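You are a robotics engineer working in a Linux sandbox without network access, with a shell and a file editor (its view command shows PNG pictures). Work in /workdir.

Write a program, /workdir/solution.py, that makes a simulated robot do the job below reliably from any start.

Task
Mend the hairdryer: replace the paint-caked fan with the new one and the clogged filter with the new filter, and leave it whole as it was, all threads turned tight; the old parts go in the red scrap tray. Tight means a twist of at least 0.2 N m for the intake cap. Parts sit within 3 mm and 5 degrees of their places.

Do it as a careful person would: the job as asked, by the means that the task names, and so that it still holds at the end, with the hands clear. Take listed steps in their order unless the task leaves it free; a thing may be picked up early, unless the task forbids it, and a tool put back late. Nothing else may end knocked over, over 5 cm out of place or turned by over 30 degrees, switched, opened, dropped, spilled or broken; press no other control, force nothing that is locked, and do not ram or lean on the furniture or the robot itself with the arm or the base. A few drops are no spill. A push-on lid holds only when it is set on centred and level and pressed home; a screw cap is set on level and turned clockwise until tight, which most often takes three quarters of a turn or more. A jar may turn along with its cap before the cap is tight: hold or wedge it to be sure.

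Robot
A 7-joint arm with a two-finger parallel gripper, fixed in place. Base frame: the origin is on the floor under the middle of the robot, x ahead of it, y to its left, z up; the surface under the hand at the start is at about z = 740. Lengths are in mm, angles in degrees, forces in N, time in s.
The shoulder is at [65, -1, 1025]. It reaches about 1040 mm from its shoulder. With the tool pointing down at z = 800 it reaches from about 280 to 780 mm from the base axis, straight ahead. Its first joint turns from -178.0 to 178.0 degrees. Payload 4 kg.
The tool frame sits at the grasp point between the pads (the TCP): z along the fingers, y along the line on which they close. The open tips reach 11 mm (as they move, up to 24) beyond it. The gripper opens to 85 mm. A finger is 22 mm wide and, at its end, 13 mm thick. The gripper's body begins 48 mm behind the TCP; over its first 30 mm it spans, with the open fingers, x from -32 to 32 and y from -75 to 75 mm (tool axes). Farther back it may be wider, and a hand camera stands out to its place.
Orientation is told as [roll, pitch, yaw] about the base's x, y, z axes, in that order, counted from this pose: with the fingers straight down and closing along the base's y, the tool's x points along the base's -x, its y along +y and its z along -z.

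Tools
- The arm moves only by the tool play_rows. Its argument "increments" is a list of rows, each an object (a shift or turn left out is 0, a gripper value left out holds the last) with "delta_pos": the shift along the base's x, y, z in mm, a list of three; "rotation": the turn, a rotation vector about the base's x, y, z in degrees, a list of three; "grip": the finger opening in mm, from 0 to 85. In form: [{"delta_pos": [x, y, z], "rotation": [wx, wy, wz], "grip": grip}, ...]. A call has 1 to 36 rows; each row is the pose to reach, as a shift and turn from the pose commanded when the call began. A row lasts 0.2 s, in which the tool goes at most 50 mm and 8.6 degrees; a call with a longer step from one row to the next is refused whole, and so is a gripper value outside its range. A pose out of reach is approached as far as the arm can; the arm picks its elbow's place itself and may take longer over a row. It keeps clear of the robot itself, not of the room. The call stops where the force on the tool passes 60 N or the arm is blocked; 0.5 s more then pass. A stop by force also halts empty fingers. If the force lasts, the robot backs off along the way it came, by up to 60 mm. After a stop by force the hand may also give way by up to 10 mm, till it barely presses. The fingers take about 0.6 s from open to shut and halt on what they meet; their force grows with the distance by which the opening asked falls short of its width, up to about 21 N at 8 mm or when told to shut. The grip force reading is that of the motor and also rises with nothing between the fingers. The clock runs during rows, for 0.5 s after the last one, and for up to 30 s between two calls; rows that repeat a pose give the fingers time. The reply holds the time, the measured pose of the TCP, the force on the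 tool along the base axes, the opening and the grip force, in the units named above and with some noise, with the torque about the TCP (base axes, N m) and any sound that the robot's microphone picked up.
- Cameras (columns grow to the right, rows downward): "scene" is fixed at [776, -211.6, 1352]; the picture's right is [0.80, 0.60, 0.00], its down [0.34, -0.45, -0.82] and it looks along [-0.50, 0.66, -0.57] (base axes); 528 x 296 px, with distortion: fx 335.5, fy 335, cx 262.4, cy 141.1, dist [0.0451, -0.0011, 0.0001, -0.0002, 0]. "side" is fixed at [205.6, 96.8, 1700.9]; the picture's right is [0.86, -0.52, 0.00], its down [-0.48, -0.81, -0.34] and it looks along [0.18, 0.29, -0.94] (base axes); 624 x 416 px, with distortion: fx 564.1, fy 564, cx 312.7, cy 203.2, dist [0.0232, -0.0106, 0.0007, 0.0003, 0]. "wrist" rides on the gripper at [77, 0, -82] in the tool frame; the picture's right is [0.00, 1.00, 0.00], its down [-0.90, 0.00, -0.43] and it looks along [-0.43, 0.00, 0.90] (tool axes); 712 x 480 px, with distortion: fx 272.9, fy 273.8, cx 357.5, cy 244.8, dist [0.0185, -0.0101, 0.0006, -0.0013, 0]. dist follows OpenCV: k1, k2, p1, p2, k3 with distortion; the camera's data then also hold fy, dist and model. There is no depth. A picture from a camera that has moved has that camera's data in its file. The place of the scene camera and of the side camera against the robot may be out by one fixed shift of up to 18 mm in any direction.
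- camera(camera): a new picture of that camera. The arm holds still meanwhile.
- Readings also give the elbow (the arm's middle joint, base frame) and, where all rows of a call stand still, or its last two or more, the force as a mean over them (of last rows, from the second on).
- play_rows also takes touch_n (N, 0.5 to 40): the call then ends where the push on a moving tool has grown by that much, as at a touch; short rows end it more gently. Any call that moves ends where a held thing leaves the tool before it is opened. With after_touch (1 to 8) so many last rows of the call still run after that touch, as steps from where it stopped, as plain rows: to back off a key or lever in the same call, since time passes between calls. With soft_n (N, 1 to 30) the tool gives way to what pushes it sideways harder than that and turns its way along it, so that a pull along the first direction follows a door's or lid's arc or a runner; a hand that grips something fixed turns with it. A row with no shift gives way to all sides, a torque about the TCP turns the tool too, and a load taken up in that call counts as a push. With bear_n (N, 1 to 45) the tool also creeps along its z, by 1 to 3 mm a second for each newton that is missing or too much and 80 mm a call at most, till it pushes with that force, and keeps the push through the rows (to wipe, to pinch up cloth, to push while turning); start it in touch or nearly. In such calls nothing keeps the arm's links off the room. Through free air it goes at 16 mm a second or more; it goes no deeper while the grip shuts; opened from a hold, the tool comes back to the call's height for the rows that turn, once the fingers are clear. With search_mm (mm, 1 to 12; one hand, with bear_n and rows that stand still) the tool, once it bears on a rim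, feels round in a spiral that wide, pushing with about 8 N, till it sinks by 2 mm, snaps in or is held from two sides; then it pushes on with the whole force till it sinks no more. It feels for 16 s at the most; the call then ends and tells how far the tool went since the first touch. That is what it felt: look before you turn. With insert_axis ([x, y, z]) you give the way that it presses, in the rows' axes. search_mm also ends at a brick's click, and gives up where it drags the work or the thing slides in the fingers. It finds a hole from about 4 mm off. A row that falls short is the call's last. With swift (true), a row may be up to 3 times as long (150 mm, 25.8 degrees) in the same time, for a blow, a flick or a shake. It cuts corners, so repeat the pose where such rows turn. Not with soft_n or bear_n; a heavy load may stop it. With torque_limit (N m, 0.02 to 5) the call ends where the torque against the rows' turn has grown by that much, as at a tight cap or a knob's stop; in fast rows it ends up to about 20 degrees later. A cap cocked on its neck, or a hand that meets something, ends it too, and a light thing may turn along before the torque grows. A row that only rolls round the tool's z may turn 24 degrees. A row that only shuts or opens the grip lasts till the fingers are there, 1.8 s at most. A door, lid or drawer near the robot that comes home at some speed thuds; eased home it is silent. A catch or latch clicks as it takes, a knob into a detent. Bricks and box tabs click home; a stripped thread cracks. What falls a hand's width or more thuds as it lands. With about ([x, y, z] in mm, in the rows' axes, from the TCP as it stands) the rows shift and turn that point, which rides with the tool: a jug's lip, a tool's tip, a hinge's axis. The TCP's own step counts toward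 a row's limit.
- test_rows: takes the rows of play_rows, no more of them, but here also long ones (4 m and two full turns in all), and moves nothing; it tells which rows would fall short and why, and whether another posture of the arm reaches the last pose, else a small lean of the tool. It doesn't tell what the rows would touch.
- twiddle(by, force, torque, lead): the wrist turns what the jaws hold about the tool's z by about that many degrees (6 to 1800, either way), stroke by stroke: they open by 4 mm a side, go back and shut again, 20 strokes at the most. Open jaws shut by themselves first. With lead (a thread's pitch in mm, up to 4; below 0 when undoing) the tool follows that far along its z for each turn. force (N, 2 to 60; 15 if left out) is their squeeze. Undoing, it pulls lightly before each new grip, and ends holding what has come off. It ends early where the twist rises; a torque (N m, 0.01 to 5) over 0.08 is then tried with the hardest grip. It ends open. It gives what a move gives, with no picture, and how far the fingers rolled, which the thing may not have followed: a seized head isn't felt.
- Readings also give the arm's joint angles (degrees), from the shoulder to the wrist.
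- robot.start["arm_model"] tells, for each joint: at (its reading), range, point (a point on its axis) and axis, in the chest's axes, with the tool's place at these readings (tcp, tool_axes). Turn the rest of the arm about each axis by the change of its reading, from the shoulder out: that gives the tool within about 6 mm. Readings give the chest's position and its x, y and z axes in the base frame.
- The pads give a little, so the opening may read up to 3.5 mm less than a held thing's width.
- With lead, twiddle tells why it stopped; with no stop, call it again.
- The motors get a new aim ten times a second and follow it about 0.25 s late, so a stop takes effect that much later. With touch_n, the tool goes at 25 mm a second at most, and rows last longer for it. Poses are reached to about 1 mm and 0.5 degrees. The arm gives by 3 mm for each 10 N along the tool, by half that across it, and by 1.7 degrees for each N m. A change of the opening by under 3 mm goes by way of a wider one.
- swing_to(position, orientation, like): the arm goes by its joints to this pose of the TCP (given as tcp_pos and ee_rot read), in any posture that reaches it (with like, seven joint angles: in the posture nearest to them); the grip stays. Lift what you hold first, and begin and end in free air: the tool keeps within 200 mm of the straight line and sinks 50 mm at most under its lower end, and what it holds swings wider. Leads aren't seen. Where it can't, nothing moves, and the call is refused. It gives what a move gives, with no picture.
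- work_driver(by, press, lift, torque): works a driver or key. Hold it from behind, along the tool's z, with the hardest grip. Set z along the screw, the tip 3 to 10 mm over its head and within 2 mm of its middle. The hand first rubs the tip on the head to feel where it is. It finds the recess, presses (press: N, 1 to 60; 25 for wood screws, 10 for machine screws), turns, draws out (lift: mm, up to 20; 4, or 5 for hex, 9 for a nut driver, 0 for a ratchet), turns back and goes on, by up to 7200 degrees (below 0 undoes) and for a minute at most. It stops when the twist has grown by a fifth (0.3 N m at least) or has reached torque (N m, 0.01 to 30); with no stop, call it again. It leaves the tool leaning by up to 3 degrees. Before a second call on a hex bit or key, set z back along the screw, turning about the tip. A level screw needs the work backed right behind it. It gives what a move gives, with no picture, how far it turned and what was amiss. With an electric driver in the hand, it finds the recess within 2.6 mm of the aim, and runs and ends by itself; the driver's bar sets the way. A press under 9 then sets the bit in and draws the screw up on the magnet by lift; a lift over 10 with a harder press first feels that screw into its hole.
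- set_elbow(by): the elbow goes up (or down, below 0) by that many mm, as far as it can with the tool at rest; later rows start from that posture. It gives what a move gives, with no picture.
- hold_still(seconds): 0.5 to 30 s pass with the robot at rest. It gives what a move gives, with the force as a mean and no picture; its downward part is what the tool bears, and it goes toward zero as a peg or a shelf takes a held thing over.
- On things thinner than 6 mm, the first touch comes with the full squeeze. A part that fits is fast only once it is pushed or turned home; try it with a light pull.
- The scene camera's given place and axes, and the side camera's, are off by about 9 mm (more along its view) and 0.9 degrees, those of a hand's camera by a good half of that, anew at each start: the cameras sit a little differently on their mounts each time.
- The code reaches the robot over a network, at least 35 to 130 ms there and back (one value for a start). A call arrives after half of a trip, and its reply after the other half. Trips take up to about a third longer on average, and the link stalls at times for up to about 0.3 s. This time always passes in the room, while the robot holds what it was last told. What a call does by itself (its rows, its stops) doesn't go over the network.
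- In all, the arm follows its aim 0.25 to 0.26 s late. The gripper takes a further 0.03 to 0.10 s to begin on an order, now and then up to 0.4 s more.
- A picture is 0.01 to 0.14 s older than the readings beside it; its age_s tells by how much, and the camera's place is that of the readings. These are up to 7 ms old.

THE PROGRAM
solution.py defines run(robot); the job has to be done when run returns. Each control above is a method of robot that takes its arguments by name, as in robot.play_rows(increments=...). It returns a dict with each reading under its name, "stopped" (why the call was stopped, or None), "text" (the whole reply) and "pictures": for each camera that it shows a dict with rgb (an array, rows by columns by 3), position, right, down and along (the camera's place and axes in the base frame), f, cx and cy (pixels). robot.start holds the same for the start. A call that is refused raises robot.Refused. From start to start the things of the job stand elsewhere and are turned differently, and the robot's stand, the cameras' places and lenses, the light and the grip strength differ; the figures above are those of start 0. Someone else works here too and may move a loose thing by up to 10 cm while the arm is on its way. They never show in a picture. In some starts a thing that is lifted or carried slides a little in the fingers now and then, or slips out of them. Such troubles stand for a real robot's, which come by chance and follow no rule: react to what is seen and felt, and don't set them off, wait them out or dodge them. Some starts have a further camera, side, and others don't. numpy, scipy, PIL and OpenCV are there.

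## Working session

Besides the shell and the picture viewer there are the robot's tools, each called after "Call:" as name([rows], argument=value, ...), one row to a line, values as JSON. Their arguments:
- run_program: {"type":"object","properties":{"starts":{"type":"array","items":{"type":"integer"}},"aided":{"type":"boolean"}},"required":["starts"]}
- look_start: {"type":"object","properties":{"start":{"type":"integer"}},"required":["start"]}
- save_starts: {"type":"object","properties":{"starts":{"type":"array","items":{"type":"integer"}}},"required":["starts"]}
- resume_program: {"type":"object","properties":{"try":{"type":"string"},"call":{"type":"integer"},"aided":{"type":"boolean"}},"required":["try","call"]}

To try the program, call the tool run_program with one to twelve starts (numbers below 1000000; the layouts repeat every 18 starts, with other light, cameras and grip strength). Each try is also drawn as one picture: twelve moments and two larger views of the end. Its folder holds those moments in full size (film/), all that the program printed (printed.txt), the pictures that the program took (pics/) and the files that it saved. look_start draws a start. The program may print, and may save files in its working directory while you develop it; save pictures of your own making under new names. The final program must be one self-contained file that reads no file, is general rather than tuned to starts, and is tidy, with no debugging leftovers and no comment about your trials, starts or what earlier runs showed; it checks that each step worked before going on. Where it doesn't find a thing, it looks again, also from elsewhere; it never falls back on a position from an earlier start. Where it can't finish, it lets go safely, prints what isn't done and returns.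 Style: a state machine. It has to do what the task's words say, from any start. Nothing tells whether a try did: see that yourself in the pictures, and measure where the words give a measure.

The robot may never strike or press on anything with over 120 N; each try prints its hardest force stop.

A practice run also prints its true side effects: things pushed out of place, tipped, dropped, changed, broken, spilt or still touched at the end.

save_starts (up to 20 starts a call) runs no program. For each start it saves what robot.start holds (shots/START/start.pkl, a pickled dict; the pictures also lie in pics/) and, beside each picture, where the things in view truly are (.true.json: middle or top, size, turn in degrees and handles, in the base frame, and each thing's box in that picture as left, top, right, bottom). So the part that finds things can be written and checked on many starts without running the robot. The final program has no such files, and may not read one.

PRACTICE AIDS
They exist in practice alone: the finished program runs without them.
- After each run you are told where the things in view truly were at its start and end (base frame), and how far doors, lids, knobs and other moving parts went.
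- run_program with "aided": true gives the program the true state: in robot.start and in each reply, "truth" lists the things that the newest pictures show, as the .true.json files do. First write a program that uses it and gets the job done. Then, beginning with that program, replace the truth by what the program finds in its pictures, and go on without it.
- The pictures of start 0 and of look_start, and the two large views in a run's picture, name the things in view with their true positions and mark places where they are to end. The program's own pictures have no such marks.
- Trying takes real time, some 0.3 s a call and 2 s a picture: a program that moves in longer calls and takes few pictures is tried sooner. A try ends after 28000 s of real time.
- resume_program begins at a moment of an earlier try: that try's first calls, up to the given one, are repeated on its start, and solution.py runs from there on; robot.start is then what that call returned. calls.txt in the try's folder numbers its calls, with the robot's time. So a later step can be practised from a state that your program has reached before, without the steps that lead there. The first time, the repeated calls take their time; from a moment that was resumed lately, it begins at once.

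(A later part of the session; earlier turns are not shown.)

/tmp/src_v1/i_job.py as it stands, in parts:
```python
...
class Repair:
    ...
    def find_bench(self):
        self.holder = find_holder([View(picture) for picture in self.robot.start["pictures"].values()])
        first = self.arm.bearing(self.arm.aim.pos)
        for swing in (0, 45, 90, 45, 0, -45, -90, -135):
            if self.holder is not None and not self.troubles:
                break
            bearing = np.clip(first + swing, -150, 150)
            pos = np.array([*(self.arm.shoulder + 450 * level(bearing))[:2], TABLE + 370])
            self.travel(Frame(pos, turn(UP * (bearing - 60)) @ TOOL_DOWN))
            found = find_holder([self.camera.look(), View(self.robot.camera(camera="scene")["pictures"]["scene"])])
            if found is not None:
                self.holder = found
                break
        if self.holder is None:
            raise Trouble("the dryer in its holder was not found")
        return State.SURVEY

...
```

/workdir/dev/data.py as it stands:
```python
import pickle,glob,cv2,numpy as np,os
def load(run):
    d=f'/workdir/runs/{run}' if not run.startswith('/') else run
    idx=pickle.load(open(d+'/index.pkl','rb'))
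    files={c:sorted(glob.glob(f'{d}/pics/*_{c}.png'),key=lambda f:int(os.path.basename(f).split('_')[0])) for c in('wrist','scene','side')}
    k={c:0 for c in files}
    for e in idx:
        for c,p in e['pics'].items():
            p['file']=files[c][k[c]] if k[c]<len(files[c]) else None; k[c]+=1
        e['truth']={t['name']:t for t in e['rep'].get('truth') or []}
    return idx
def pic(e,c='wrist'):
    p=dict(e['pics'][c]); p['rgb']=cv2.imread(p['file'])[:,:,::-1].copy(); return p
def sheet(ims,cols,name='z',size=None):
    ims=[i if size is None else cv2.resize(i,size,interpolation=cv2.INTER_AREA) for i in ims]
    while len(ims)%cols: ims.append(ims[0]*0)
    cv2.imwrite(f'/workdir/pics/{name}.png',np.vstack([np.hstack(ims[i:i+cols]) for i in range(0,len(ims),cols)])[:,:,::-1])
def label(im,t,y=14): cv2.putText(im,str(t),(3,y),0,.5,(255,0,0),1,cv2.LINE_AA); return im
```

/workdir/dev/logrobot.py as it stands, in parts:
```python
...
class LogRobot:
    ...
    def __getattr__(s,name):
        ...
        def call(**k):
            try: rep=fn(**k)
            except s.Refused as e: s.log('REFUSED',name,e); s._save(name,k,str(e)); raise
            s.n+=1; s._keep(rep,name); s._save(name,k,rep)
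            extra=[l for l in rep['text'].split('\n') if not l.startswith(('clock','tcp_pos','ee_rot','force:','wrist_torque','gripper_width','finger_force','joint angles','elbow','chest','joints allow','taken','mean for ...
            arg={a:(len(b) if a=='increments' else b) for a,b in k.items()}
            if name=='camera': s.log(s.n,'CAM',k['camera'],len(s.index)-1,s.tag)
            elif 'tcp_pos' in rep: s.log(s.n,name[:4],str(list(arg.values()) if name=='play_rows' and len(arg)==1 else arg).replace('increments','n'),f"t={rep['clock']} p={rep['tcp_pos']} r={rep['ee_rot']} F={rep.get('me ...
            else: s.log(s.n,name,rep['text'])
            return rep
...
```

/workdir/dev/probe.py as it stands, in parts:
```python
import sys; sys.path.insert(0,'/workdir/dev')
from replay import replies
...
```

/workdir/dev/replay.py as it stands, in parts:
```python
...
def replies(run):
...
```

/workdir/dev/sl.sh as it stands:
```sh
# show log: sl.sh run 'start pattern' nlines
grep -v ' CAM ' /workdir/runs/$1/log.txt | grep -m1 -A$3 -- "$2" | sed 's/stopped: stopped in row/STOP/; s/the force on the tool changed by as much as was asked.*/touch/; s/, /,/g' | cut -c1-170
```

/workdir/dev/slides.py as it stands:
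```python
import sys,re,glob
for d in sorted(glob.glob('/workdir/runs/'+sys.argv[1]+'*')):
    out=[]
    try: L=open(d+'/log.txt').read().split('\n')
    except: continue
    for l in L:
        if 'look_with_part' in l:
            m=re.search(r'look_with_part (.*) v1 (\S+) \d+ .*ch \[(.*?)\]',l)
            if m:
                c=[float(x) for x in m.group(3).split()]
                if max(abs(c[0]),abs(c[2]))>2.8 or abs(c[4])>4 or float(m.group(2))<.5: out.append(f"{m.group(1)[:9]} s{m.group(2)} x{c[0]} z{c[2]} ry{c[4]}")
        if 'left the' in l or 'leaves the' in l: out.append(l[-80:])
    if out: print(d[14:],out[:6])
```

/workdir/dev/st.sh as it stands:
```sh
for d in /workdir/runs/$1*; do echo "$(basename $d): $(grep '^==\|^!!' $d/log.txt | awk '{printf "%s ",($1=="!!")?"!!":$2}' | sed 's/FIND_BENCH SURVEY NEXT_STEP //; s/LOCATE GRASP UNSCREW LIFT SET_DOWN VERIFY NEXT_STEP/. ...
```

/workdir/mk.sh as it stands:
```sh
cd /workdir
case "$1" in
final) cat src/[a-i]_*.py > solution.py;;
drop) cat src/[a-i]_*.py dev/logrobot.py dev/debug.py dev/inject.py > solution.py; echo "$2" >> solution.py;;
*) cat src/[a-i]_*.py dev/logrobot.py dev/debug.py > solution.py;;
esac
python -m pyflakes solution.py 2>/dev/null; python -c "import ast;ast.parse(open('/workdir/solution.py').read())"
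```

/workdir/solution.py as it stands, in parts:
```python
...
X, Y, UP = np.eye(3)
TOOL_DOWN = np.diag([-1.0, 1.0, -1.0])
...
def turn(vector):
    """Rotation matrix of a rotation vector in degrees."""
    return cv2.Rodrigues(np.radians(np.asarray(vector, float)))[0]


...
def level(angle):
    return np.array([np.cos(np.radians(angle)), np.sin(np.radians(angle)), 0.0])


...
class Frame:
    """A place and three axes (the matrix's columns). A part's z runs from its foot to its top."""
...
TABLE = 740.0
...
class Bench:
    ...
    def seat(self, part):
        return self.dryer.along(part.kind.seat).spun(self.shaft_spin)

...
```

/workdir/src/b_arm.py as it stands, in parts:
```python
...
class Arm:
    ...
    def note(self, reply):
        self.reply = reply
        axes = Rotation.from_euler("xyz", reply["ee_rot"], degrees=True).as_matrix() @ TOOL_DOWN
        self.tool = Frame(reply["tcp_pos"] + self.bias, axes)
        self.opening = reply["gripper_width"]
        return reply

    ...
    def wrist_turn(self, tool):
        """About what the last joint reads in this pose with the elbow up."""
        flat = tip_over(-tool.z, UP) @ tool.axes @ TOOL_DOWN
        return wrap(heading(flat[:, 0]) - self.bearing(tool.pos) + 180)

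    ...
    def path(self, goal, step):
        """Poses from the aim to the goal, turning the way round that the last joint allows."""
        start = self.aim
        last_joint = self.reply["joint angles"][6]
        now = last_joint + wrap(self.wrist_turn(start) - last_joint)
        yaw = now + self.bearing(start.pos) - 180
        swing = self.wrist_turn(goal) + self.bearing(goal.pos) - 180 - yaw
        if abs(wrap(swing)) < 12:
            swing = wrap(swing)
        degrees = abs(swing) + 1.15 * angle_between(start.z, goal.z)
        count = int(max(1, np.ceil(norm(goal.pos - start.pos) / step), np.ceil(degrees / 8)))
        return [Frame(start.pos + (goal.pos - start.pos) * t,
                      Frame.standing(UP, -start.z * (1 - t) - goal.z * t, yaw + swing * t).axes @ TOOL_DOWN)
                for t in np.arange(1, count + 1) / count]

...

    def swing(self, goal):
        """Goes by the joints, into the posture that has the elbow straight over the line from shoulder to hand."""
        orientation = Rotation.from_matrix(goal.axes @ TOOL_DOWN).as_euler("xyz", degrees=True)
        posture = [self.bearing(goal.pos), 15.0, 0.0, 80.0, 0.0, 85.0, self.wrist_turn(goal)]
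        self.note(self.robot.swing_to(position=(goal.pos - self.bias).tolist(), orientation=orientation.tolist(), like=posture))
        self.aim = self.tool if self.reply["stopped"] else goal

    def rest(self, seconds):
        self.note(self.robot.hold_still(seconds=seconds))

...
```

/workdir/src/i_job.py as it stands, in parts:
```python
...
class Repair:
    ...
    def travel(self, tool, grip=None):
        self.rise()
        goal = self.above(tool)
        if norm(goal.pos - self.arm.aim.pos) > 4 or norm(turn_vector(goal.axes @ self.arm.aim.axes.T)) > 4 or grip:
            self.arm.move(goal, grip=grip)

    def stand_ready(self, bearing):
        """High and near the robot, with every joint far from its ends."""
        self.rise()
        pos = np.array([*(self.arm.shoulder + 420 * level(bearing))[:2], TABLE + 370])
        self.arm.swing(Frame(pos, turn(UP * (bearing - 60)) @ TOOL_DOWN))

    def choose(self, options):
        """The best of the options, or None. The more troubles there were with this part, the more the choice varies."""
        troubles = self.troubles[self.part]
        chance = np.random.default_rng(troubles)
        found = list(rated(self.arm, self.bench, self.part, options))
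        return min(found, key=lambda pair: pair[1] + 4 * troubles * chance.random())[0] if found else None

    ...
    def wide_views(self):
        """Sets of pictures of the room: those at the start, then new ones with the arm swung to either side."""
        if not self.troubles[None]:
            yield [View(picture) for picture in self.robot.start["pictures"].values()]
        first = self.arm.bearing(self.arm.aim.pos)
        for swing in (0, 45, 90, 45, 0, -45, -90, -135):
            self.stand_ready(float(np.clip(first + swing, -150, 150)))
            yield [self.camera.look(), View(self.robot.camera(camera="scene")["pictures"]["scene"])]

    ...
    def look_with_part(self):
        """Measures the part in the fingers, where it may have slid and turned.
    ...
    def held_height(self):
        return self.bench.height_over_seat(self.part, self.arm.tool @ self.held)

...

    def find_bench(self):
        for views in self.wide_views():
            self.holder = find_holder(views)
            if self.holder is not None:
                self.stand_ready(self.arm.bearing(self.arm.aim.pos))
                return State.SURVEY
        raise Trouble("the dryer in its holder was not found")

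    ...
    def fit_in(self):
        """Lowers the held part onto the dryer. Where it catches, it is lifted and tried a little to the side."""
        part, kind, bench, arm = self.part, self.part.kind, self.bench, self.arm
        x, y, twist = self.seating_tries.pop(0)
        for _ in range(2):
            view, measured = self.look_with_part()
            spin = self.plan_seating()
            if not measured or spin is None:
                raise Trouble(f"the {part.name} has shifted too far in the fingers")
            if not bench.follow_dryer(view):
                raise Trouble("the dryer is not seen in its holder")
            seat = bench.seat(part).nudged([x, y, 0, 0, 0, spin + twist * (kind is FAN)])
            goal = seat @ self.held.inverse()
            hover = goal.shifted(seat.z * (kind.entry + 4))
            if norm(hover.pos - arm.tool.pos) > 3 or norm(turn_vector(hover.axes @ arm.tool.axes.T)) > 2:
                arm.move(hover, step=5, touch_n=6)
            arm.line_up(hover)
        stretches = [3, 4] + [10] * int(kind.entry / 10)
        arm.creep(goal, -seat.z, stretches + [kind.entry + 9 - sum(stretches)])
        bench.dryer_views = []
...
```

Call:
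run_program(starts=[103,105,111,112,113,114,115,116,117,118,119,120], aided=true)

```text
start 103: the program ran to its end; ended at 364 s after 166 calls; force stops 0; side effects: none; picture: runs/019_start103/film.png
truly, at the start (base frame, mm): new fan middle [309.0, 554.0, 757.0], turned -33.0 degrees; new filter middle [446.0, 520.0, 764.0], turned 41.0 degrees; intake cap middle [521.0, 417.0, 901.0], turned -45.0 degrees; clogged filter middle [521.0, 417.0, 903.0], turned -45.0 degrees; red scrap tray top [677.0, 260.0, 750.0], turned -45.0 degrees
truly, at the end (base frame, mm): new fan middle [521.0, 417.0, 904.0], turned -44.0 degrees; new filter middle [521.0, 417.0, 903.0], turned 26.0 degrees; intake cap middle [521.0, 417.0, 901.0], turned -33.0 degrees; paint-caked fan middle [649.0, 232.0, 763.0], turned -64.0 degrees; clogged filter middle [697.0, 279.0, 768.0], turned 56.0 degrees; red scrap tray top [678.0, 261.0, 750.0], turned -45.0 degrees; scrap tray middle [678.0, 261.0, 757.0], turned -45.0 degrees; travel hairdryer middle [557.0, 381.0, 833.0], turned -44.0 degrees; iron holder middle [540.0, 398.0, 803.0], turned -45.0 degrees; repair board middle [543.0, 395.0, 743.0], turned -45.0 degrees
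The dryer has its new fan and filter, its cap is tight, and the old parts lie in the tray.
calls 166 pics 38 t 364.3 cpu 45

start 105: the program ran to its end; ended at 352 s after 162 calls; force stops 0; side effects: none; picture: runs/019_start105/film.png
truly, at the start (base frame, mm): new fan middle [316.0, 392.0, 759.0], turned 139.0 degrees; new filter middle [277.0, 454.0, 764.0], turned -165.0 degrees; intake cap middle [450.0, 417.0, 901.0], turned -45.0 degrees; clogged filter middle [450.0, 417.0, 903.0], turned -45.0 degrees; red scrap tray top [607.0, 260.0, 750.0], turned -45.0 degrees
truly, at the end (base frame, mm): new fan middle [451.0, 417.0, 904.0], turned 136.0 degrees; new filter middle [451.0, 417.0, 903.0], turned -179.0 degrees; intake cap middle [451.0, 417.0, 901.0], turned 62.0 degrees; paint-caked fan middle [627.0, 281.0, 763.0], turned -60.0 degrees; clogged filter middle [586.0, 238.0, 768.0], turned -60.0 degrees; red scrap tray top [607.0, 260.0, 750.0], turned -45.0 degrees; scrap tray middle [607.0, 260.0, 757.0], turned -45.0 degrees; travel hairdryer middle [486.0, 381.0, 833.0], turned -45.0 degrees; iron holder middle [469.0, 398.0, 803.0], turned -45.0 degrees; repair board middle [472.0, 395.0, 743.0], turned -45.0 degrees; hairdryer leaflet middle [670.0, 620.0, 873.0], turned -41.0 degrees
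The dryer has its new fan and filter, its cap is tight, and the old parts lie in the tray.
calls 162 pics 38 t 351.8 cpu 43

start 111: the program ran to its end; ended at 354 s after 169 calls; force stops 0; side effects: none; picture: runs/019_start111/film.png
truly, at the start (base frame, mm): new fan middle [250.0, 424.0, 759.0], turned -125.0 degrees; new filter middle [232.0, 571.0, 764.0], turned -11.0 degrees; intake cap middle [344.0, 452.0, 901.0], turned -45.0 degrees; clogged filter middle [344.0, 452.0, 903.0], turned -45.0 degrees; red scrap tray top [501.0, 296.0, 750.0], turned -45.0 degrees; travel hairdryer middle [380.0, 416.0, 833.0], turned -45.0 degrees
truly, at the end (base frame, mm): new fan middle [344.0, 452.0, 904.0], turned -101.0 degrees; new filter middle [344.0, 452.0, 903.0], turned -27.0 degrees; intake cap middle [344.0, 452.0, 901.0], turned 76.0 degrees; paint-caked fan middle [514.0, 324.0, 763.0], turned -80.0 degrees; clogged filter middle [479.0, 274.0, 768.0], turned -80.0 degrees; red scrap tray top [501.0, 296.0, 750.0], turned -45.0 degrees; scrap tray middle [501.0, 296.0, 757.0], turned -45.0 degrees; travel hairdryer middle [380.0, 417.0, 833.0], turned -44.0 degrees; iron holder middle [363.0, 433.0, 803.0], turned -45.0 degrees; repair board middle [366.0, 430.0, 743.0], turned -45.0 degrees; hairdryer leaflet middle [522.0, 629.0, 873.0], turned -49.0 degrees
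The dryer has its new fan and filter, its cap is tight, and the old parts lie in the tray.
calls 169 pics 38 t 354.1 cpu 50

start 112: the program ran to its end; ended at 373 s after 183 calls; force stops 0; side effects: none; picture: runs/019_start112/film.png
truly, at the start (base frame, mm): new fan middle [223.0, 354.0, 759.0], turned 101.0 degrees; new filter middle [204.0, 587.0, 764.0], turned 114.0 degrees; intake cap middle [309.0, 417.0, 901.0], turned -45.0 degrees; clogged filter middle [309.0, 417.0, 903.0], turned -45.0 degrees; red scrap tray top [465.0, 260.0, 750.0], turned -45.0 degrees; travel hairdryer middle [345.0, 381.0, 833.0], turned -45.0 degrees; scrap tray middle [465.0, 260.0, 757.0], turned -45.0 degrees
truly, at the end (base frame, mm): new fan middle [309.0, 417.0, 904.0], turned 78.0 degrees; new filter middle [310.0, 417.0, 903.0], turned 102.0 degrees; intake cap middle [309.0, 417.0, 901.0], turned 62.0 degrees; paint-caked fan middle [480.0, 289.0, 763.0], turned -80.0 degrees; clogged filter middle [444.0, 238.0, 768.0], turned -80.0 degrees; red scrap tray top [465.0, 260.0, 750.0], turned -45.0 degrees; scrap tray middle [465.0, 260.0, 757.0], turned -45.0 degrees; travel hairdryer middle [345.0, 381.0, 833.0], turned -45.0 degrees; iron holder middle [327.0, 398.0, 803.0], turned -45.0 degrees; repair board middle [331.0, 395.0, 743.0], turned -45.0 degrees; hairdryer leaflet middle [526.0, 632.0, 873.0], turned -39.0 degrees
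The dryer has its new fan and filter, its cap is tight, and the old parts lie in the tray.
calls 183 pics 41 t 373.4 cpu 49

start 113: the program ran to its end; ended at 354 s after 177 calls; force stops 0; side effects: none; picture: runs/019_start113/film.png
truly, at the start (base frame, mm): new fan middle [155.0, 471.0, 757.0], turned -82.0 degrees; new filter middle [349.0, 477.0, 764.0], turned -87.0 degrees; intake cap middle [379.0, 346.0, 901.0], turned -45.0 degrees; clogged filter middle [379.0, 346.0, 903.0], turned -45.0 degrees; red scrap tray top [536.0, 189.0, 750.0], turned -45.0 degrees; travel hairdryer middle [415.0, 310.0, 833.0], turned -45.0 degrees; iron holder middle [398.0, 327.0, 803.0], turned -45.0 degrees
truly, at the end (base frame, mm): new fan middle [380.0, 346.0, 904.0], turned -104.0 degrees; new filter middle [380.0, 346.0, 903.0], turned -101.0 degrees; intake cap middle [379.0, 346.0, 901.0], turned 46.0 degrees; paint-caked fan middle [564.0, 217.0, 763.0], turned -40.0 degrees; clogged filter middle [516.0, 168.0, 768.0], turned 41.0 degrees; red scrap tray top [536.0, 190.0, 750.0], turned -45.0 degrees; scrap tray middle [536.0, 190.0, 757.0], turned -45.0 degrees; travel hairdryer middle [416.0, 311.0, 833.0], turned -44.0 degrees; iron holder middle [398.0, 327.0, 803.0], turned -45.0 degrees; repair board middle [402.0, 324.0, 743.0], turned -45.0 degrees; hairdryer leaflet middle [640.0, 498.0, 873.0], turned -56.0 degrees
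The dryer has its new fan and filter, its cap is tight, and the old parts lie in the tray.
calls 177 pics 41 t 354.3 cpu 48

start 114: the program ran to its end; ended at 423 s after 244 calls; force stops 0; side effects: none; picture: runs/019_start114/film.png
truly, at the start (base frame, mm): new fan middle [219.0, 359.0, 759.0], turned -127.0 degrees; new filter middle [218.0, 444.0, 764.0], turned 136.0 degrees; intake cap middle [344.0, 382.0, 901.0], turned -45.0 degrees; clogged filter middle [344.0, 382.0, 903.0], turned -45.0 degrees; red scrap tray top [501.0, 225.0, 750.0], turned -45.0 degrees; travel hairdryer middle [380.0, 346.0, 833.0], turned -45.0 degrees; iron holder middle [363.0, 363.0, 803.0], turned -45.0 degrees
truly, at the end (base frame, mm): new fan middle [344.0, 381.0, 904.0], turned -104.0 degrees; new filter middle [344.0, 381.0, 903.0], turned 121.0 degrees; intake cap middle [344.0, 381.0, 901.0], turned -60.0 degrees; paint-caked fan middle [481.0, 202.0, 763.0], turned -80.0 degrees; clogged filter middle [524.0, 246.0, 768.0], turned -80.0 degrees; red scrap tray top [501.0, 225.0, 750.0], turned -45.0 degrees; scrap tray middle [501.0, 225.0, 757.0], turned -45.0 degrees; travel hairdryer middle [380.0, 346.0, 833.0], turned -44.0 degrees; iron holder middle [363.0, 363.0, 803.0], turned -45.0 degrees; repair board middle [366.0, 359.0, 743.0], turned -45.0 degrees
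The dryer has its new fan and filter, its cap is tight, and the old parts lie in the tray.
calls 244 pics 56 t 423.1 cpu 53

start 115: the program ran to its end; ended at 356 s after 164 calls; force stops 0; side effects: none; picture: runs/019_start115/film.png
truly, at the start (base frame, mm): new fan middle [146.0, 441.0, 759.0], turned -9.0 degrees; new filter middle [272.0, 530.0, 764.0], turned -150.0 degrees; intake cap middle [309.0, 417.0, 901.0], turned -45.0 degrees; clogged filter middle [309.0, 417.0, 903.0], turned -45.0 degrees; red scrap tray top [465.0, 260.0, 750.0], turned -45.0 degrees; travel hairdryer middle [345.0, 381.0, 833.0], turned -45.0 degrees; iron holder middle [327.0, 398.0, 803.0], turned -45.0 degrees; repair board middle [331.0, 395.0, 743.0], turned -45.0 degrees
truly, at the end (base frame, mm): new fan middle [309.0, 417.0, 904.0], turned -45.0 degrees; new filter middle [309.0, 417.0, 903.0], turned -165.0 degrees; intake cap middle [309.0, 417.0, 901.0], turned 106.0 degrees; paint-caked fan middle [480.0, 288.0, 763.0], turned -79.0 degrees; clogged filter middle [445.0, 239.0, 768.0], turned -79.0 degrees; red scrap tray top [465.0, 260.0, 750.0], turned -45.0 degrees; scrap tray middle [465.0, 260.0, 757.0], turned -45.0 degrees; travel hairdryer middle [345.0, 381.0, 833.0], turned -45.0 degrees; iron holder middle [327.0, 398.0, 803.0], turned -45.0 degrees; repair board middle [331.0, 395.0, 743.0], turned -45.0 degrees; hairdryer leaflet middle [505.0, 593.0, 873.0], turned -41.0 degrees
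The dryer has its new fan and filter, its cap is tight, and the old parts lie in the tray.
calls 164 pics 38 t 355.6 cpu 44

start 116: the program ran to its end; ended at 13 s after 16 calls; force stops 0; side effects: none; picture: runs/019_start116/film.png
truly, at the start (base frame, mm): new fan middle [245.0, 411.0, 759.0], turned -52.0 degrees; new filter middle [174.0, 458.0, 764.0], turned -63.0 degrees; intake cap middle [344.0, 452.0, 901.0], turned -45.0 degrees; clogged filter middle [344.0, 452.0, 903.0], turned -45.0 degrees; red scrap tray top [501.0, 296.0, 750.0], turned -45.0 degrees
truly, at the end (base frame, mm): new fan middle [245.0, 411.0, 759.0], turned -52.0 degrees; new filter middle [174.0, 458.0, 764.0], turned -63.0 degrees; intake cap middle [344.0, 452.0, 901.0], turned -45.0 degrees; clogged filter middle [344.0, 452.0, 903.0], turned -45.0 degrees; red scrap tray top [501.0, 296.0, 750.0], turned -45.0 degrees
Trouble in FIND_BENCH: it found no way there; nothing moved
Trouble in FIND_BENCH: it found no way there; nothing moved
Trouble in FIND_BENCH: it found no way there; nothing moved
Trouble in FIND_BENCH: it found no way there; nothing moved
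Trouble in FIND_BENCH: it found no way there; nothing moved
Trouble in FIND_BENCH: it found no way there; nothing moved
Trouble in FIND_BENCH: it found no way there; nothing moved
Trouble in FIND_BENCH: it found no way there; nothing moved
Not done: the dryer and the tray were not made out, and nothing was touched.
calls 8 pics 1 t 13.0 cpu 1

start 117: the program ran to its end; ended at 453 s after 269 calls; force stops 0; side effects: none; picture: runs/019_start117/film.png
truly, at the start (base frame, mm): new fan middle [381.0, 561.0, 759.0], turned 156.0 degrees; new filter middle [296.0, 484.0, 764.0], turned -1.0 degrees; intake cap middle [415.0, 452.0, 901.0], turned -45.0 degrees; clogged filter middle [415.0, 452.0, 903.0], turned -45.0 degrees; red scrap tray top [571.0, 296.0, 750.0], turned -45.0 degrees; travel hairdryer middle [451.0, 416.0, 833.0], turned -45.0 degrees
truly, at the end (base frame, mm): new fan middle [416.0, 453.0, 904.0], turned 136.0 degrees; new filter middle [415.0, 452.0, 903.0], turned -15.0 degrees; intake cap middle [415.0, 452.0, 901.0], turned 62.0 degrees; paint-caked fan middle [584.0, 323.0, 763.0], turned -61.0 degrees; clogged filter middle [549.0, 274.0, 768.0], turned -59.0 degrees; red scrap tray top [571.0, 296.0, 750.0], turned -45.0 degrees; scrap tray middle [571.0, 296.0, 757.0], turned -45.0 degrees; travel hairdryer middle [451.0, 417.0, 833.0], turned -45.0 degrees; iron holder middle [434.0, 433.0, 803.0], turned -45.0 degrees; repair board middle [437.0, 430.0, 743.0], turned -45.0 degrees; hairdryer leaflet middle [622.0, 671.0, 873.0], turned -36.0 degrees
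The dryer has its new fan and filter, its cap is tight, and the old parts lie in the tray.
calls 269 pics 59 t 453.4 cpu 65

start 118: the program ran to its end; ended at 430 s after 192 calls; force stops 0; side effects: none; picture: runs/019_start118/film.png
truly, at the start (base frame, mm): new fan middle [268.0, 467.0, 759.0], turned 145.0 degrees; new filter middle [282.0, 543.0, 762.0], turned -51.0 degrees; intake cap middle [450.0, 346.0, 901.0], turned -45.0 degrees; clogged filter middle [450.0, 346.0, 903.0], turned -45.0 degrees; red scrap tray top [607.0, 189.0, 750.0], turned -45.0 degrees; travel hairdryer middle [486.0, 310.0, 833.0], turned -45.0 degrees; scrap tray middle [607.0, 189.0, 757.0], turned -45.0 degrees; iron holder middle [469.0, 327.0, 803.0], turned -45.0 degrees; repair board middle [472.0, 324.0, 743.0], turned -45.0 degrees
truly, at the end (base frame, mm): new fan middle [451.0, 346.0, 904.0], turned 135.0 degrees; new filter middle [451.0, 346.0, 903.0], turned -82.0 degrees; intake cap middle [450.0, 346.0, 901.0], turned -51.0 degrees; paint-caked fan middle [627.0, 211.0, 763.0], turned -80.0 degrees; clogged filter middle [586.0, 169.0, 768.0], turned -59.0 degrees; red scrap tray top [607.0, 189.0, 750.0], turned -45.0 degrees; scrap tray middle [607.0, 189.0, 757.0], turned -45.0 degrees; travel hairdryer middle [486.0, 310.0, 833.0], turned -44.0 degrees; iron holder middle [469.0, 327.0, 803.0], turned -45.0 degrees; repair board middle [472.0, 324.0, 743.0], turned -45.0 degrees; hairdryer leaflet middle [662.0, 502.0, 873.0], turned -39.0 degrees
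The dryer has its new fan and filter, its cap is tight, and the old parts lie in the tray.
calls 192 pics 45 t 430.1 cpu 65

start 119: the program ran to its end; ended at 434 s after 262 calls; force stops 0; side effects: none; picture: runs/019_start119/film.png
truly, at the start (base frame, mm): new fan middle [211.0, 600.0, 757.0], turned -66.0 degrees; new filter middle [290.0, 622.0, 764.0], turned 83.0 degrees; intake cap middle [450.0, 488.0, 901.0], turned -45.0 degrees; clogged filter middle [450.0, 488.0, 903.0], turned -45.0 degrees; red scrap tray top [607.0, 331.0, 750.0], turned -45.0 degrees
truly, at the end (base frame, mm): new fan middle [449.0, 486.0, 904.0], turned -104.0 degrees; new filter middle [449.0, 487.0, 903.0], turned 66.0 degrees; intake cap middle [449.0, 487.0, 901.0], turned -57.0 degrees; paint-caked fan middle [636.0, 360.0, 763.0], turned -40.0 degrees; clogged filter middle [588.0, 310.0, 768.0], turned 158.0 degrees; red scrap tray top [607.0, 331.0, 750.0], turned -45.0 degrees; scrap tray middle [607.0, 331.0, 757.0], turned -45.0 degrees; travel hairdryer middle [486.0, 452.0, 833.0], turned -44.0 degrees; iron holder middle [469.0, 469.0, 803.0], turned -45.0 degrees; repair board middle [472.0, 465.0, 743.0], turned -45.0 degrees; hairdryer leaflet middle [713.0, 620.0, 873.0], turned -45.0 degrees
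The dryer has its new fan and filter, its cap is tight, and the old parts lie in the tray.
calls 262 pics 57 t 434.4 cpu 62

start 120: the program ran to its end; ended at 451 s after 214 calls; force stops 0; side effects: none; picture: runs/019_start120/film.png
truly, at the start (base frame, mm): new fan middle [342.0, 651.0, 759.0], turned 142.0 degrees; new filter middle [395.0, 585.0, 764.0], turned -113.0 degrees; intake cap middle [450.0, 488.0, 901.0], turned -45.0 degrees; clogged filter middle [450.0, 488.0, 903.0], turned -45.0 degrees; red scrap tray top [607.0, 331.0, 750.0], turned -45.0 degrees; travel hairdryer middle [486.0, 452.0, 833.0], turned -45.0 degrees
truly, at the end (base frame, mm): new fan middle [450.0, 487.0, 904.0], turned 136.0 degrees; new filter middle [450.0, 487.0, 903.0], turned -128.0 degrees; intake cap middle [450.0, 488.0, 901.0], turned -43.0 degrees; paint-caked fan middle [585.0, 311.0, 763.0], turned -60.0 degrees; clogged filter middle [628.0, 353.0, 768.0], turned 161.0 degrees; red scrap tray top [607.0, 331.0, 750.0], turned -45.0 degrees; scrap tray middle [607.0, 331.0, 757.0], turned -45.0 degrees; travel hairdryer middle [486.0, 452.0, 833.0], turned -44.0 degrees; iron holder middle [469.0, 469.0, 803.0], turned -45.0 degrees; repair board middle [472.0, 465.0, 743.0], turned -45.0 degrees; hairdryer leaflet middle [745.0, 636.0, 873.0], turned -49.0 degrees
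Trouble in LOCATE: the new filter is not where it was
The dryer has its new fan and filter, its cap is tight, and the old parts lie in the tray.
calls 214 pics 51 t 450.7 cpu 96
```

```bash
cd /workdir && sh dev/st.sh 019 | cut -c1-260; python dev/slides.py 019; python - <<'E'
import sys; sys.path.insert(0,'/workdir/dev')
from replay import *
L=replies('019_start116'); s=L[0][2]; print(s['tcp_pos'],s['joint angles'],s['elbow']); print(L[1])
E
for s in 103 105 111 112; do grep -m1 swin runs/019_start$s/log.txt | cut -c1-260; done; for s in 114 117 119; do grep 'height\|== FIT_IN' runs/019_start$s/log.txt | tail -n +4| awk '{printf "%s ", ($1=="==")?"|"$4:$2" "$4$5$6}'; echo; done
```

```text
019_start103: . . . + + + end 
019_start105: . . . + + + end 
019_start111: . . . + + + end 
019_start112: . . . LOCATE GRASP LOCATE + + + end 
019_start113: . . . + + LGL CARRY FIT_IN FIT_IN TIGHTEN VERIFY > end 
019_start114: . . . + LGL CARRY FIT_IN FIT_IN FIT_IN FIT_IN FIT_IN FIT_IN VERIFY > LGL CARRY FIT_IN FIT_IN TIGHTEN VERIFY > end 
019_start115: . . . + + + end 
019_start116: FIND_BENCH !! RECOVER FIND_BENCH !! RECOVER FIND_BENCH !! RECOVER FIND_BENCH !! RECOVER FIND_BENCH !! RECOVER FIND_BENCH !! RECOVER FIND_BENCH !! RECOVER FIND_BENCH !! GIVE_UP REPORT 
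019_start117: . . . + LGL CARRY FIT_IN FIT_IN VERIFY > LGL CARRY FIT_IN FIT_IN FIT_IN FIT_IN FIT_IN FIT_IN FIT_IN TIGHTEN VERIFY > end 
019_start118: SEARCH > . . . + LOCATE GRASP + + end 
019_start119: . . . LOCATE GRASP LOCATE + LGL CARRY FIT_IN FIT_IN FIT_IN FIT_IN FIT_IN FIT_IN VERIFY > + end 
019_start120: . . . + LOCATE !! RECOVER > SEARCH > LOCATE > + + end 
019_start103 ['clogged f s0.74 x-2.4 z-4.2 ry0.0']
019_start113 ['clogged f s0.72 x-1.0 z2.9 ry-0.2']
019_start120 ['intake ca s0.58 x1.4 z-0.7 ry-18.8']
[-24.8, 375.4, 1113.1] [90.0, 10.5, -15.7, 82.9, 2.8, 87.0, 74.4] [67.0, 74.6, 1439.0]
('swing_to', {'position': [-32.56652213865463, 409.7723556443051, 1110.0], 'orientation': [0.0, 0.0, 42.73232130703726], 'like': [102.73232130703727, 15.0, 0.0, 80.0, 0.0, 85.0, 120.0]}, 'it found no way there; nothing moved')
1 swin {'position': [455.02037459482267, 143.0611756033258, 1110.0], 'orientation': [0.0, 0.0, -40.09974400126977], 'like': [19.900255998730227, 15.0, 0.0, 80.0, 0.0, 85.0, 120.0]} t=5.2 p=[455.2, 143.1, 1109.7] r=[-0.2, -0.1, -39.9] F=[0.6, -0.2, -0.1] w=84.9
1 swin {'position': [479.8997556234961, 0.4530741700361339, 1110.0], 'orientation': [0.0, 0.0, -59.93819227908512], 'like': [0.06180772091487669, 15.0, 0.0, 80.0, 0.0, 85.0, 120.0]} t=6.3 p=[479.7, 0.5, 1110.1] r=[-0.2, -0.1, -59.8] F=[0.1, 0.2, -1.0] w=85.3 j
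1 swin {'position': [154.8466363916218, 409.2272861077799, 1110.0], 'orientation': [0.0, 0.0, 16.9345810451222], 'like': [76.9345810451222, 15.0, 0.0, 80.0, 0.0, 85.0, 120.0]} t=1.7 p=[155.3, 409.5, 1109.9] r=[0.0, 0.0, 16.9] F=[0.0, -0.3, -0.9] w=85.2 j4=77.5
1 swin {'position': [455.0072803082502, 142.34380312045104, 1110.0], 'orientation': [0.0, 0.0, -40.174787590651206], 'like': [19.82521240934879, 15.0, 0.0, 80.0, 0.0, 85.0, 120.0]} t=5.4 p=[455.5, 142.3, 1110.1] r=[-0.1, -0.1, -40.2] F=[0.1, 0.0, 0.4] w=85.4 j
|fan 0.2 [-0.40.3] |filter 1.8 [0.2-0.2] |filter 1.8 [-0.10.1] |filter 2.6 [1.10.3] |filter 2.3 [-0.90.2] |filter 13.6 [0.11.] |filter -0.4 [0.2-0.9] |cap 44.7 [-0.20.5] |cap 7.1 [-0.20.4] 
|fan 0.5 [0.50.1] |filter 1.7 [0.2-0.5] |filter 0.0 [0.0.7] |cap 44.5 [0.9-0.2] |cap 44.3 [-0.1-0.4] |cap 44.4 [1.50.2] |cap 44.5 [-2.40.5] |cap 44.3 [1.1.6] |cap 44.2 [-0.2-1.4] |cap 4.7 [0.9-0.6] 
|fan -0.2 [-0.40.3] |filter 2.2 [0.0.5] |filter 2.8 [0.30.4] |filter 2.3 [0.4-0.1] |filter 2.1 [-1.0.4] |filter 13.1 [-0.0.7] |filter 1.6 [0.-1.5] |cap 4.3 [-0.20.9] 
```

```bash
cd /workdir && sh dev/sl.sh 019_start117 '== VERIFY new filter' 8 | cut -c1-160;  sh dev/sl.sh 019_start117 '== FIT_IN intake cap' 190 | grep -B4 -A1 'height' | grep -v '^--\|play \[' | cut -c1-160
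```

```text
== VERIFY new filter call 146 cpu 38
    fit follow_dryer dryer v1 0.73 472 [413.1 451.4 901.6] tilt 1.9/-59 ch [ 0.2  0.4 -0.  -0.1 -0.  -0.3] 
    fit follow_dryer dryer v1 0.74 472 [413.1 451.5 901.6] tilt 1.8/-58 ch [-0.  0. -0. -0. -0. -0.] 
    fit fit_on_seat new fan v1 0.00 98 [413.1 451.4 903.9] tilt 1.8/-58 ch [ 0.  -0.  -0.  -0.   0.  -0.9] TRUE [415.0,452.0,904.0] 2
    fit fit_on_seat new filter v1 0.77 293 [413.1 451.4 903.9] tilt 1.6/-50 ch [-0.   0.  -0.1 -0.3 -0.2  0. ] TRUE [415.0,452.0,903.0] 2
== NEXT_STEP new filter call 147 cpu 39
== LOCATE intake cap call 147 cpu 39
148 play [1] t=272.8 p=[414.7,451.5,968.7] r=[0.0,-1.8,106.1] F=[-0.2,0.1,0.1] w=58.1 j4=65.6 j7=-116.8 
149 play [6] t=274.6 p=[283.0,597.7,969.7] r=[0.0,0.0,125.6] F=[0.0,0.2,-0.7] w=79.9 j4=42.6 j7=-119.3 
174 play {'n': 2,'touch_n': 3.0} t=303.2 p=[414.8,451.5,952.9] r=[0.9,-1.1,104.8] F=[0.8,0.0,-0.1] w=58.0 j4=65.7 j7=-118.2 
175 play {'n': 3,'touch_n': 3.0} t=304.3 p=[415.9,450.1,949.7] r=[0.9,-1.1,104.7] F=[0.1,-0.4,0.5] w=58.0 j4=66.1 j7=-118.0 
176 play {'n': 6,'touch_n': 3.0} t=305.6 p=[415.8,450.2,949.3] r=[0.8,-1.4,104.7] F=[0.4,0.4,0.6] w=58.0 j4=66.6 j7=-117.8 stopped in row 3: touch
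    fit look_with_part intake cap v1 0.65 597 [413.8 449.7 946.1] tilt 1.9/-50 ch [-0. -0.  0.  0. -0. -0.] TRUE [416.0,450.0,946.0] 2
    height 44.5 off [ 0.9 -0.2]
190 play {'n': 2,'touch_n': 3.0} t=317.7 p=[415.0,450.8,954.0] r=[0.1,-1.5,105.3] F=[0.0,-0.2,0.5] w=58.0 j4=67.1 j7=-117.6 
191 play {'n': 2,'touch_n': 3.0} t=318.7 p=[416.0,450.3,949.9] r=[0.1,-1.5,105.3] F=[0.2,1.5,0.4] w=58.0 j4=67.4 j7=-117.4 
192 play {'n': 6,'touch_n': 3.0} t=319.9 p=[414.5,450.6,949.1] r=[0.1,-1.5,105.3] F=[-0.1,0.3,1.1] w=58.0 j4=67.7 j7=-117.5 stopped in row 3: touch
    fit look_with_part intake cap v1 0.65 597 [412.8 450.1 946.1] tilt 1.9/-71 ch [ 0.  0. -0. -0.  0. -0.] TRUE [415.0,450.0,946.0] 2
    height 44.3 off [-0.1 -0.4]
201 play {'n': 2,'touch_n': 3.0} t=327.9 p=[415.1,450.1,952.7] r=[0.6,-1.7,105.3] F=[-0.5,-0.1,-0.4] w=58.0 j4=66.9 j7=-117.3 
202 play {'n': 3,'touch_n': 3.0} t=329.1 p=[416.5,450.0,949.1] r=[0.6,-1.8,105.3] F=[-0.1,0.3,-0.4] w=58.0 j4=67.2 j7=-117.1 
203 play {'n': 6,'touch_n': 3.0} t=330.2 p=[416.4,449.7,949.1] r=[0.6,-1.8,105.3] F=[0.4,-0.6,0.6] w=58.0 j4=67.2 j7=-117.1 stopped in row 3: touch
    fit look_with_part intake cap v1 0.65 597 [414.8 449.1 946.1] tilt 2.2/-59 ch [-0. -0.  0. -0.  0. -0.] TRUE [417.0,449.0,946.0] 2
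    height 44.4 off [1.5 0.2]
216 play {'n': 2,'touch_n': 3.0} t=341.9 p=[414.9,450.1,951.6] r=[0.9,-1.6,104.9] F=[-1.4,0.3,0.0] w=58.0 j4=66.6 j7=-117.6 
217 play {'n': 3,'touch_n': 3.0} t=343.1 p=[414.2,452.4,949.2] r=[0.9,-1.6,104.9] F=[0.6,-0.4,0.9] w=58.0 j4=66.5 j7=-117.8 
218 play {'n': 6,'touch_n': 3.0} t=344.3 p=[414.1,452.3,949.3] r=[0.9,-1.6,104.9] F=[-0.2,-0.3,0.2] w=58.0 j4=66.6 j7=-117.7 stopped in row 3: touch
    fit look_with_part intake cap v1 0.67 597 [412.1 451.7 946. ] tilt 2.2/-51 ch [-0.  0.  0. -0.  0. -0.] TRUE [414.0,452.0,946.0] 2
    height 44.5 off [-2.4  0.5]
231 play {'n': 2,'touch_n': 3.0} t=355.8 p=[416.1,451.0,952.7] r=[0.8,-1.8,104.8] F=[0.6,0.1,-0.7] w=58.0 j4=66.4 j7=-117.7 
232 play {'n': 3,'touch_n': 3.0} t=356.9 p=[417.3,450.2,948.9] r=[0.8,-1.9,104.8] F=[-0.7,-0.4,2.4] w=58.0 j4=66.8 j7=-117.4 
233 play {'n': 6,'touch_n': 3.0} t=358.1 p=[417.7,450.4,949.0] r=[0.9,-1.8,104.8] F=[0.3,0.0,0.5] w=58.0 j4=66.5 j7=-117.4 stopped in row 3: touch
    fit look_with_part intake cap v1 0.65 597 [416.  450.1 946.1] tilt 2.4/-54 ch [ 0.  0. -0. -0.  0. -0.] TRUE [418.0,450.0,946.0] 2
    height 44.3 off [1.  1.6]
243 play {'n': 2,'touch_n': 3.0} t=367.3 p=[415.8,449.3,953.3] r=[0.8,-1.8,105.3] F=[0.0,0.0,-0.2] w=58.0 j4=66.7 j7=-117.1 
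244 play {'n': 3,'touch_n': 3.0} t=368.4 p=[414.7,449.5,949.1] r=[0.8,-1.8,105.3] F=[0.5,0.3,0.9] w=58.0 j4=67.3 j7=-117.1 
245 play {'n': 6,'touch_n': 3.0} t=369.6 p=[414.9,449.6,949.0] r=[0.8,-1.8,105.3] F=[0.0,-0.5,0.2] w=58.0 j4=67.3 j7=-117.1 stopped in row 3: touch
    fit look_with_part intake cap v1 0.66 597 [413.1 449.2 946. ] tilt 2.4/-54 ch [ 0. -0.  0. -0. -0. -0.] TRUE [415.0,449.0,946.0] 2
    height 44.2 off [-0.2 -1.4]
261 play {'n': 5,'touch_n': 3.0} t=388.4 p=[415.3,452.2,908.9] r=[1.2,-1.7,105.0] F=[-0.5,-0.3,0.2] w=58.0 j4=70.2 j7=-116.7 stopped in row 3: touch
    fit look_with_part intake cap v1 0.52 598 [413.9 450.8 906.7] tilt 2.0/-41 ch [ 1.1  0.  -0.6  0.1  0.5 -0. ] TRUE [415.0,452.0,906.0] 2
    fit look_with_part intake cap v1 0.52 598 [414.2 449.8 907.2] tilt 1.4/-30 ch [ 2.1 -0.  -1.1  0.2  1.1 -0. ] TRUE [415.0,452.0,906.0] 2
    fit look_with_part intake cap v1 0.52 598 [414.2 449.8 907.2] tilt 1.4/-30 ch [ 2.1 -0.  -1.1  0.2  1.2 -0. ] TRUE [415.0,452.0,906.0] 2
    height 4.7 off [ 0.9 -0.6]
== TIGHTEN intake cap call 262 cpu 63
```

```bash
cd /workdir && sh dev/sl.sh 019_start114 '== FIT_IN new filter' 175 | grep -B7 'height' | grep -v '^--\|play \[\|dryer v1' | grep 'fit\|height\|touch$' | cut -c1-150; python - <<'E'
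import sys; sys.path.insert(0,'/workdir/dev')
from replay import *
L=replies('019_start114')
print([t for t in L[-1][2]['truth'] if t['name'] in('new filter','intake cap','travel hairdryer')])
E
```

```text
    fit follow_dryer dryer v3 0.75 686 [343.8 382.3 900.8] tilt 2.1/-52 ch [ 0.   0.2  0.1  0.   0.  -0. ] 
123 play {'n': 5,'touch_n': 3.0} t=244.8 p=[344.1,381.2,915.1] r=[-0.9,-2.6,164.9] F=[-0.9,0.0,-0.6] w=48.5 j4=91.9 j7=-65.7 stopped in row 4: touch
    fit look_with_part new filter v1 0.80 320 [344.4 382.5 905.1] tilt 2.1/-59 ch [ 0.1  0.  -0.  -0.   0.1  0. ] TRUE [345.0,381.0,905.0] 2
    height 1.8 off [ 0.2 -0.2]
    fit follow_dryer dryer v2 0.73 448 [344.  382.5 900.9] tilt 2.1/-51 ch [ 0.   0.2  0.  -0.   0.   0. ] 
132 play {'n': 5,'touch_n': 3.0} t=254.9 p=[344.2,381.8,915.1] r=[-0.9,-2.6,164.9] F=[-0.2,-0.3,-0.7] w=48.5 j4=91.9 j7=-65.7 stopped in row 4: touch
    fit look_with_part new filter v1 0.80 320 [344.5 382.8 905.1] tilt 2.1/-59 ch [ 0.  0. -0. -0.  0.  0.] TRUE [345.0,382.0,905.0] 2
    height 1.8 off [-0.1  0.1]
147 play {'n': 5,'touch_n': 3.0} t=269.0 p=[345.3,381.1,915.9] r=[-0.8,-2.6,164.9] F=[-1.0,0.2,-0.3] w=48.5 j4=91.7 j7=-65.5 stopped in row 3: touch
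    fit look_with_part new filter v1 0.80 320 [345.6 382.  906. ] tilt 2.0/-56 ch [ 0.1  0.  -0.1 -0.1  0.1  0. ] TRUE [346.0,381.0,906.0] 2
    height 2.6 off [1.1 0.3]
164 play {'n': 5,'touch_n': 3.0} t=284.8 p=[344.0,382.5,915.6] r=[-0.9,-2.6,165.1] F=[-0.4,-0.8,-0.3] w=48.5 j4=91.7 j7=-65.7 stopped in row 4: touch
    fit look_with_part new filter v1 0.79 319 [344.2 383.7 905.6] tilt 1.9/-57 ch [ 0.   0.  -0.1 -0.1  0.2 -0. ] TRUE [345.0,382.0,906.0] 2
    height 2.3 off [-0.9  0.2]
    fit look_with_part new filter v1 0.79 319 [346.2 383.5 924.5] tilt 2.3/-47 ch [-0.  0.  0. -0. -0. -0.] TRUE [347.0,382.0,925.0] 3
    fit follow_dryer dryer v2 0.75 443 [344.3 382.8 901. ] tilt 2.2/-47 ch [-0.  -0.1  0.   0.  -0.   0. ] 
174 play {'n': 5,'touch_n': 3.0} t=294.3 p=[345.7,382.2,926.9] r=[-0.8,-3.1,164.0] F=[0.5,0.8,1.1] w=48.5 j4=90.2 j7=-66.0 stopped in row 3: touch
    fit look_with_part new filter v1 0.78 319 [345.9 383.3 917. ] tilt 2.2/-48 ch [ 0.1  0.  -0.1 -0.   0.1 -0. ] TRUE [346.0,382.0,917.0] 3
    height 13.6 off [0.1 1. ]
191 play {'n': 5,'touch_n': 3.0} t=309.9 p=[343.9,380.8,913.0] r=[-0.9,-3.1,164.0] F=[0.8,0.5,1.0] w=48.5 j4=92.0 j7=-66.0 stopped in row 5: touch
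    fit look_with_part new filter v1 0.80 319 [344.  381.7 903. ] tilt 2.2/-50 ch [ 0.1  0.  -0.1 -0.   0.1 -0. ] TRUE [345.0,381.0,903.0] 3
    height -0.4 off [ 0.2 -0.9]
    fit look_with_part intake cap v1 0.74 575 [346.3 380.8 951.5] tilt 2.3/-59 ch [ 0.  0.  0. -0.  0.  0.] TRUE [347.0,379.0,952.0] 2
    fit follow_dryer dryer v3 0.64 1024 [344.4 382.1 900.7] tilt 2.3/-54 ch [ 0.2  0.  -0.1  0.   0.1  0.1] 
217 play {'n': 6,'touch_n': 3.0} t=340.6 p=[347.0,379.9,948.9] r=[-0.5,-1.9,149.1] F=[0.7,-0.5,0.6] w=58.1 j4=89.2 j7=-80.1 stopped in row 3: touch
    fit look_with_part intake cap v1 0.73 575 [345.9 381.5 945. ] tilt 2.3/-58 ch [ 0. -0. -0. -0.  0.  0.] TRUE [347.0,380.0,946.0] 2
    height 44.7 off [-0.2  0.5]
[{'name': 'new filter', 'centre': [344.0, 381.0, 903.0], 'size': [48.0, 48.0, 37.0], 'yaw': 121.0, 'tilt': 2, 'foot_top_z': [884.0, 923.0]}, {'name': 'intake cap', 'centre': [344.0, 381.0, 901.0], 'size': [58.0, 58.0, 49.0], 'yaw': -60.0, 'tilt': 2, 'foot_top_z': [876.0, 926.0]}, {'name': 'travel hairdryer', 'centre': [380.0, 346.0, 833.0], 'size': [164.0, 58.0, 133.0], 'yaw': -44.0, 'tilt': 2, 'foot_top_z': [764.0, 903.0]}]
```

```bash
cd /workdir && python - <<'E'
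p='/workdir/src/b_arm.py'; s=open(p).read()
old=s[s.index("    def swing(self, goal):"):s.index("    def rest(self, seconds):")]
new='''    def feel_for_hole(self, way):
        """Bears on a rim and feels round in a small spiral till what the fingers hold sinks in."""
        self.note(self.robot.play_rows(increments=[{"delta_pos": [0, 0, 0]}] * 2, bear_n=5, search_mm=3, insert_axis=way.tolist()))
        self.aim = self.tool

    def untwist(self):
        """From a posture with the elbow far to one side, in which the first joint soon meets its end,
        swings to one with the elbow over the line from the shoulder to the hand."""
        if abs(self.reply["joint angles"][2]) < 50:
            return
        bearing = self.bearing(self.aim.pos)
        goal = Frame(np.array([*(self.shoulder + 420 * level(bearing))[:2], max(self.aim.pos[2], self.shoulder[2] + 85)]),
                     turn(UP * (bearing - 60)) @ TOOL_DOWN)
        with contextlib.suppress(self.robot.Refused):
            self.note(self.robot.swing_to(position=(goal.pos - self.bias).tolist(), orientation=[0, 0, bearing - 60],
                                          like=[bearing, 15, 0, 80, 0, 85, self.wrist_turn(goal)]))
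            self.aim = self.tool if self.reply["stopped"] else goal

'''
s=s.replace(old,new); open(p,'w').write(s)
p='/workdir/src/i_job.py'; s=open(p).read()
old=s[s.index("    def stand_ready(self, bearing):"):s.index("    def choose(self, options):")]
s=s.replace(old,'')
s=s.replace('''            self.stand_ready(float(np.clip(first + swing, -150, 150)))
''','''            bearing = np.clip(first + swing, -150, 150)
            pos = np.array([*(self.arm.shoulder + 450 * level(bearing))[:2], TABLE + 370])
            self.travel(Frame(pos, turn(UP * (bearing - 60)) @ TOOL_DOWN))
''')
s=s.replace('''                self.stand_ready(self.arm.bearing(self.arm.aim.pos))
''','')
s=s.replace('''    def find_bench(self):
''','''    def find_bench(self):
        self.arm.untwist()
''')
s=s.replace('''        self.look_with_part()
        height = self.held_height()
        if height < kind.slack + kind.thread:
''','''        self.look_with_part()
        if self.held_height() >= kind.slack + kind.thread:
            arm.feel_for_hole(-seat.z)
            self.look_with_part()
        height = self.held_height()
        if height < kind.slack + kind.thread:
''')
open(p,'w').write(s)
s=open('/workdir/mk.sh').read()
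s=s.replace('*) cat src/[a-i]_*.py dev/logrobot.py dev/debug.py > solution.py;;','*) cat src/[a-i]_*.py dev/logrobot.py dev/debug.py > solution.py; echo "$2" >> solution.py;;')
open('/workdir/mk.sh','w').write(s)
E
sed -i 's/extra=\[l for l in/extra=[l for l in/; s/e\[:110\] for e in extra/e[:260] for e in extra/' dev/logrobot.py
sh mk.sh dev 'SEATING_TRIES[0]=(1.3,1.3,0)'
```

```text
(no output)
```

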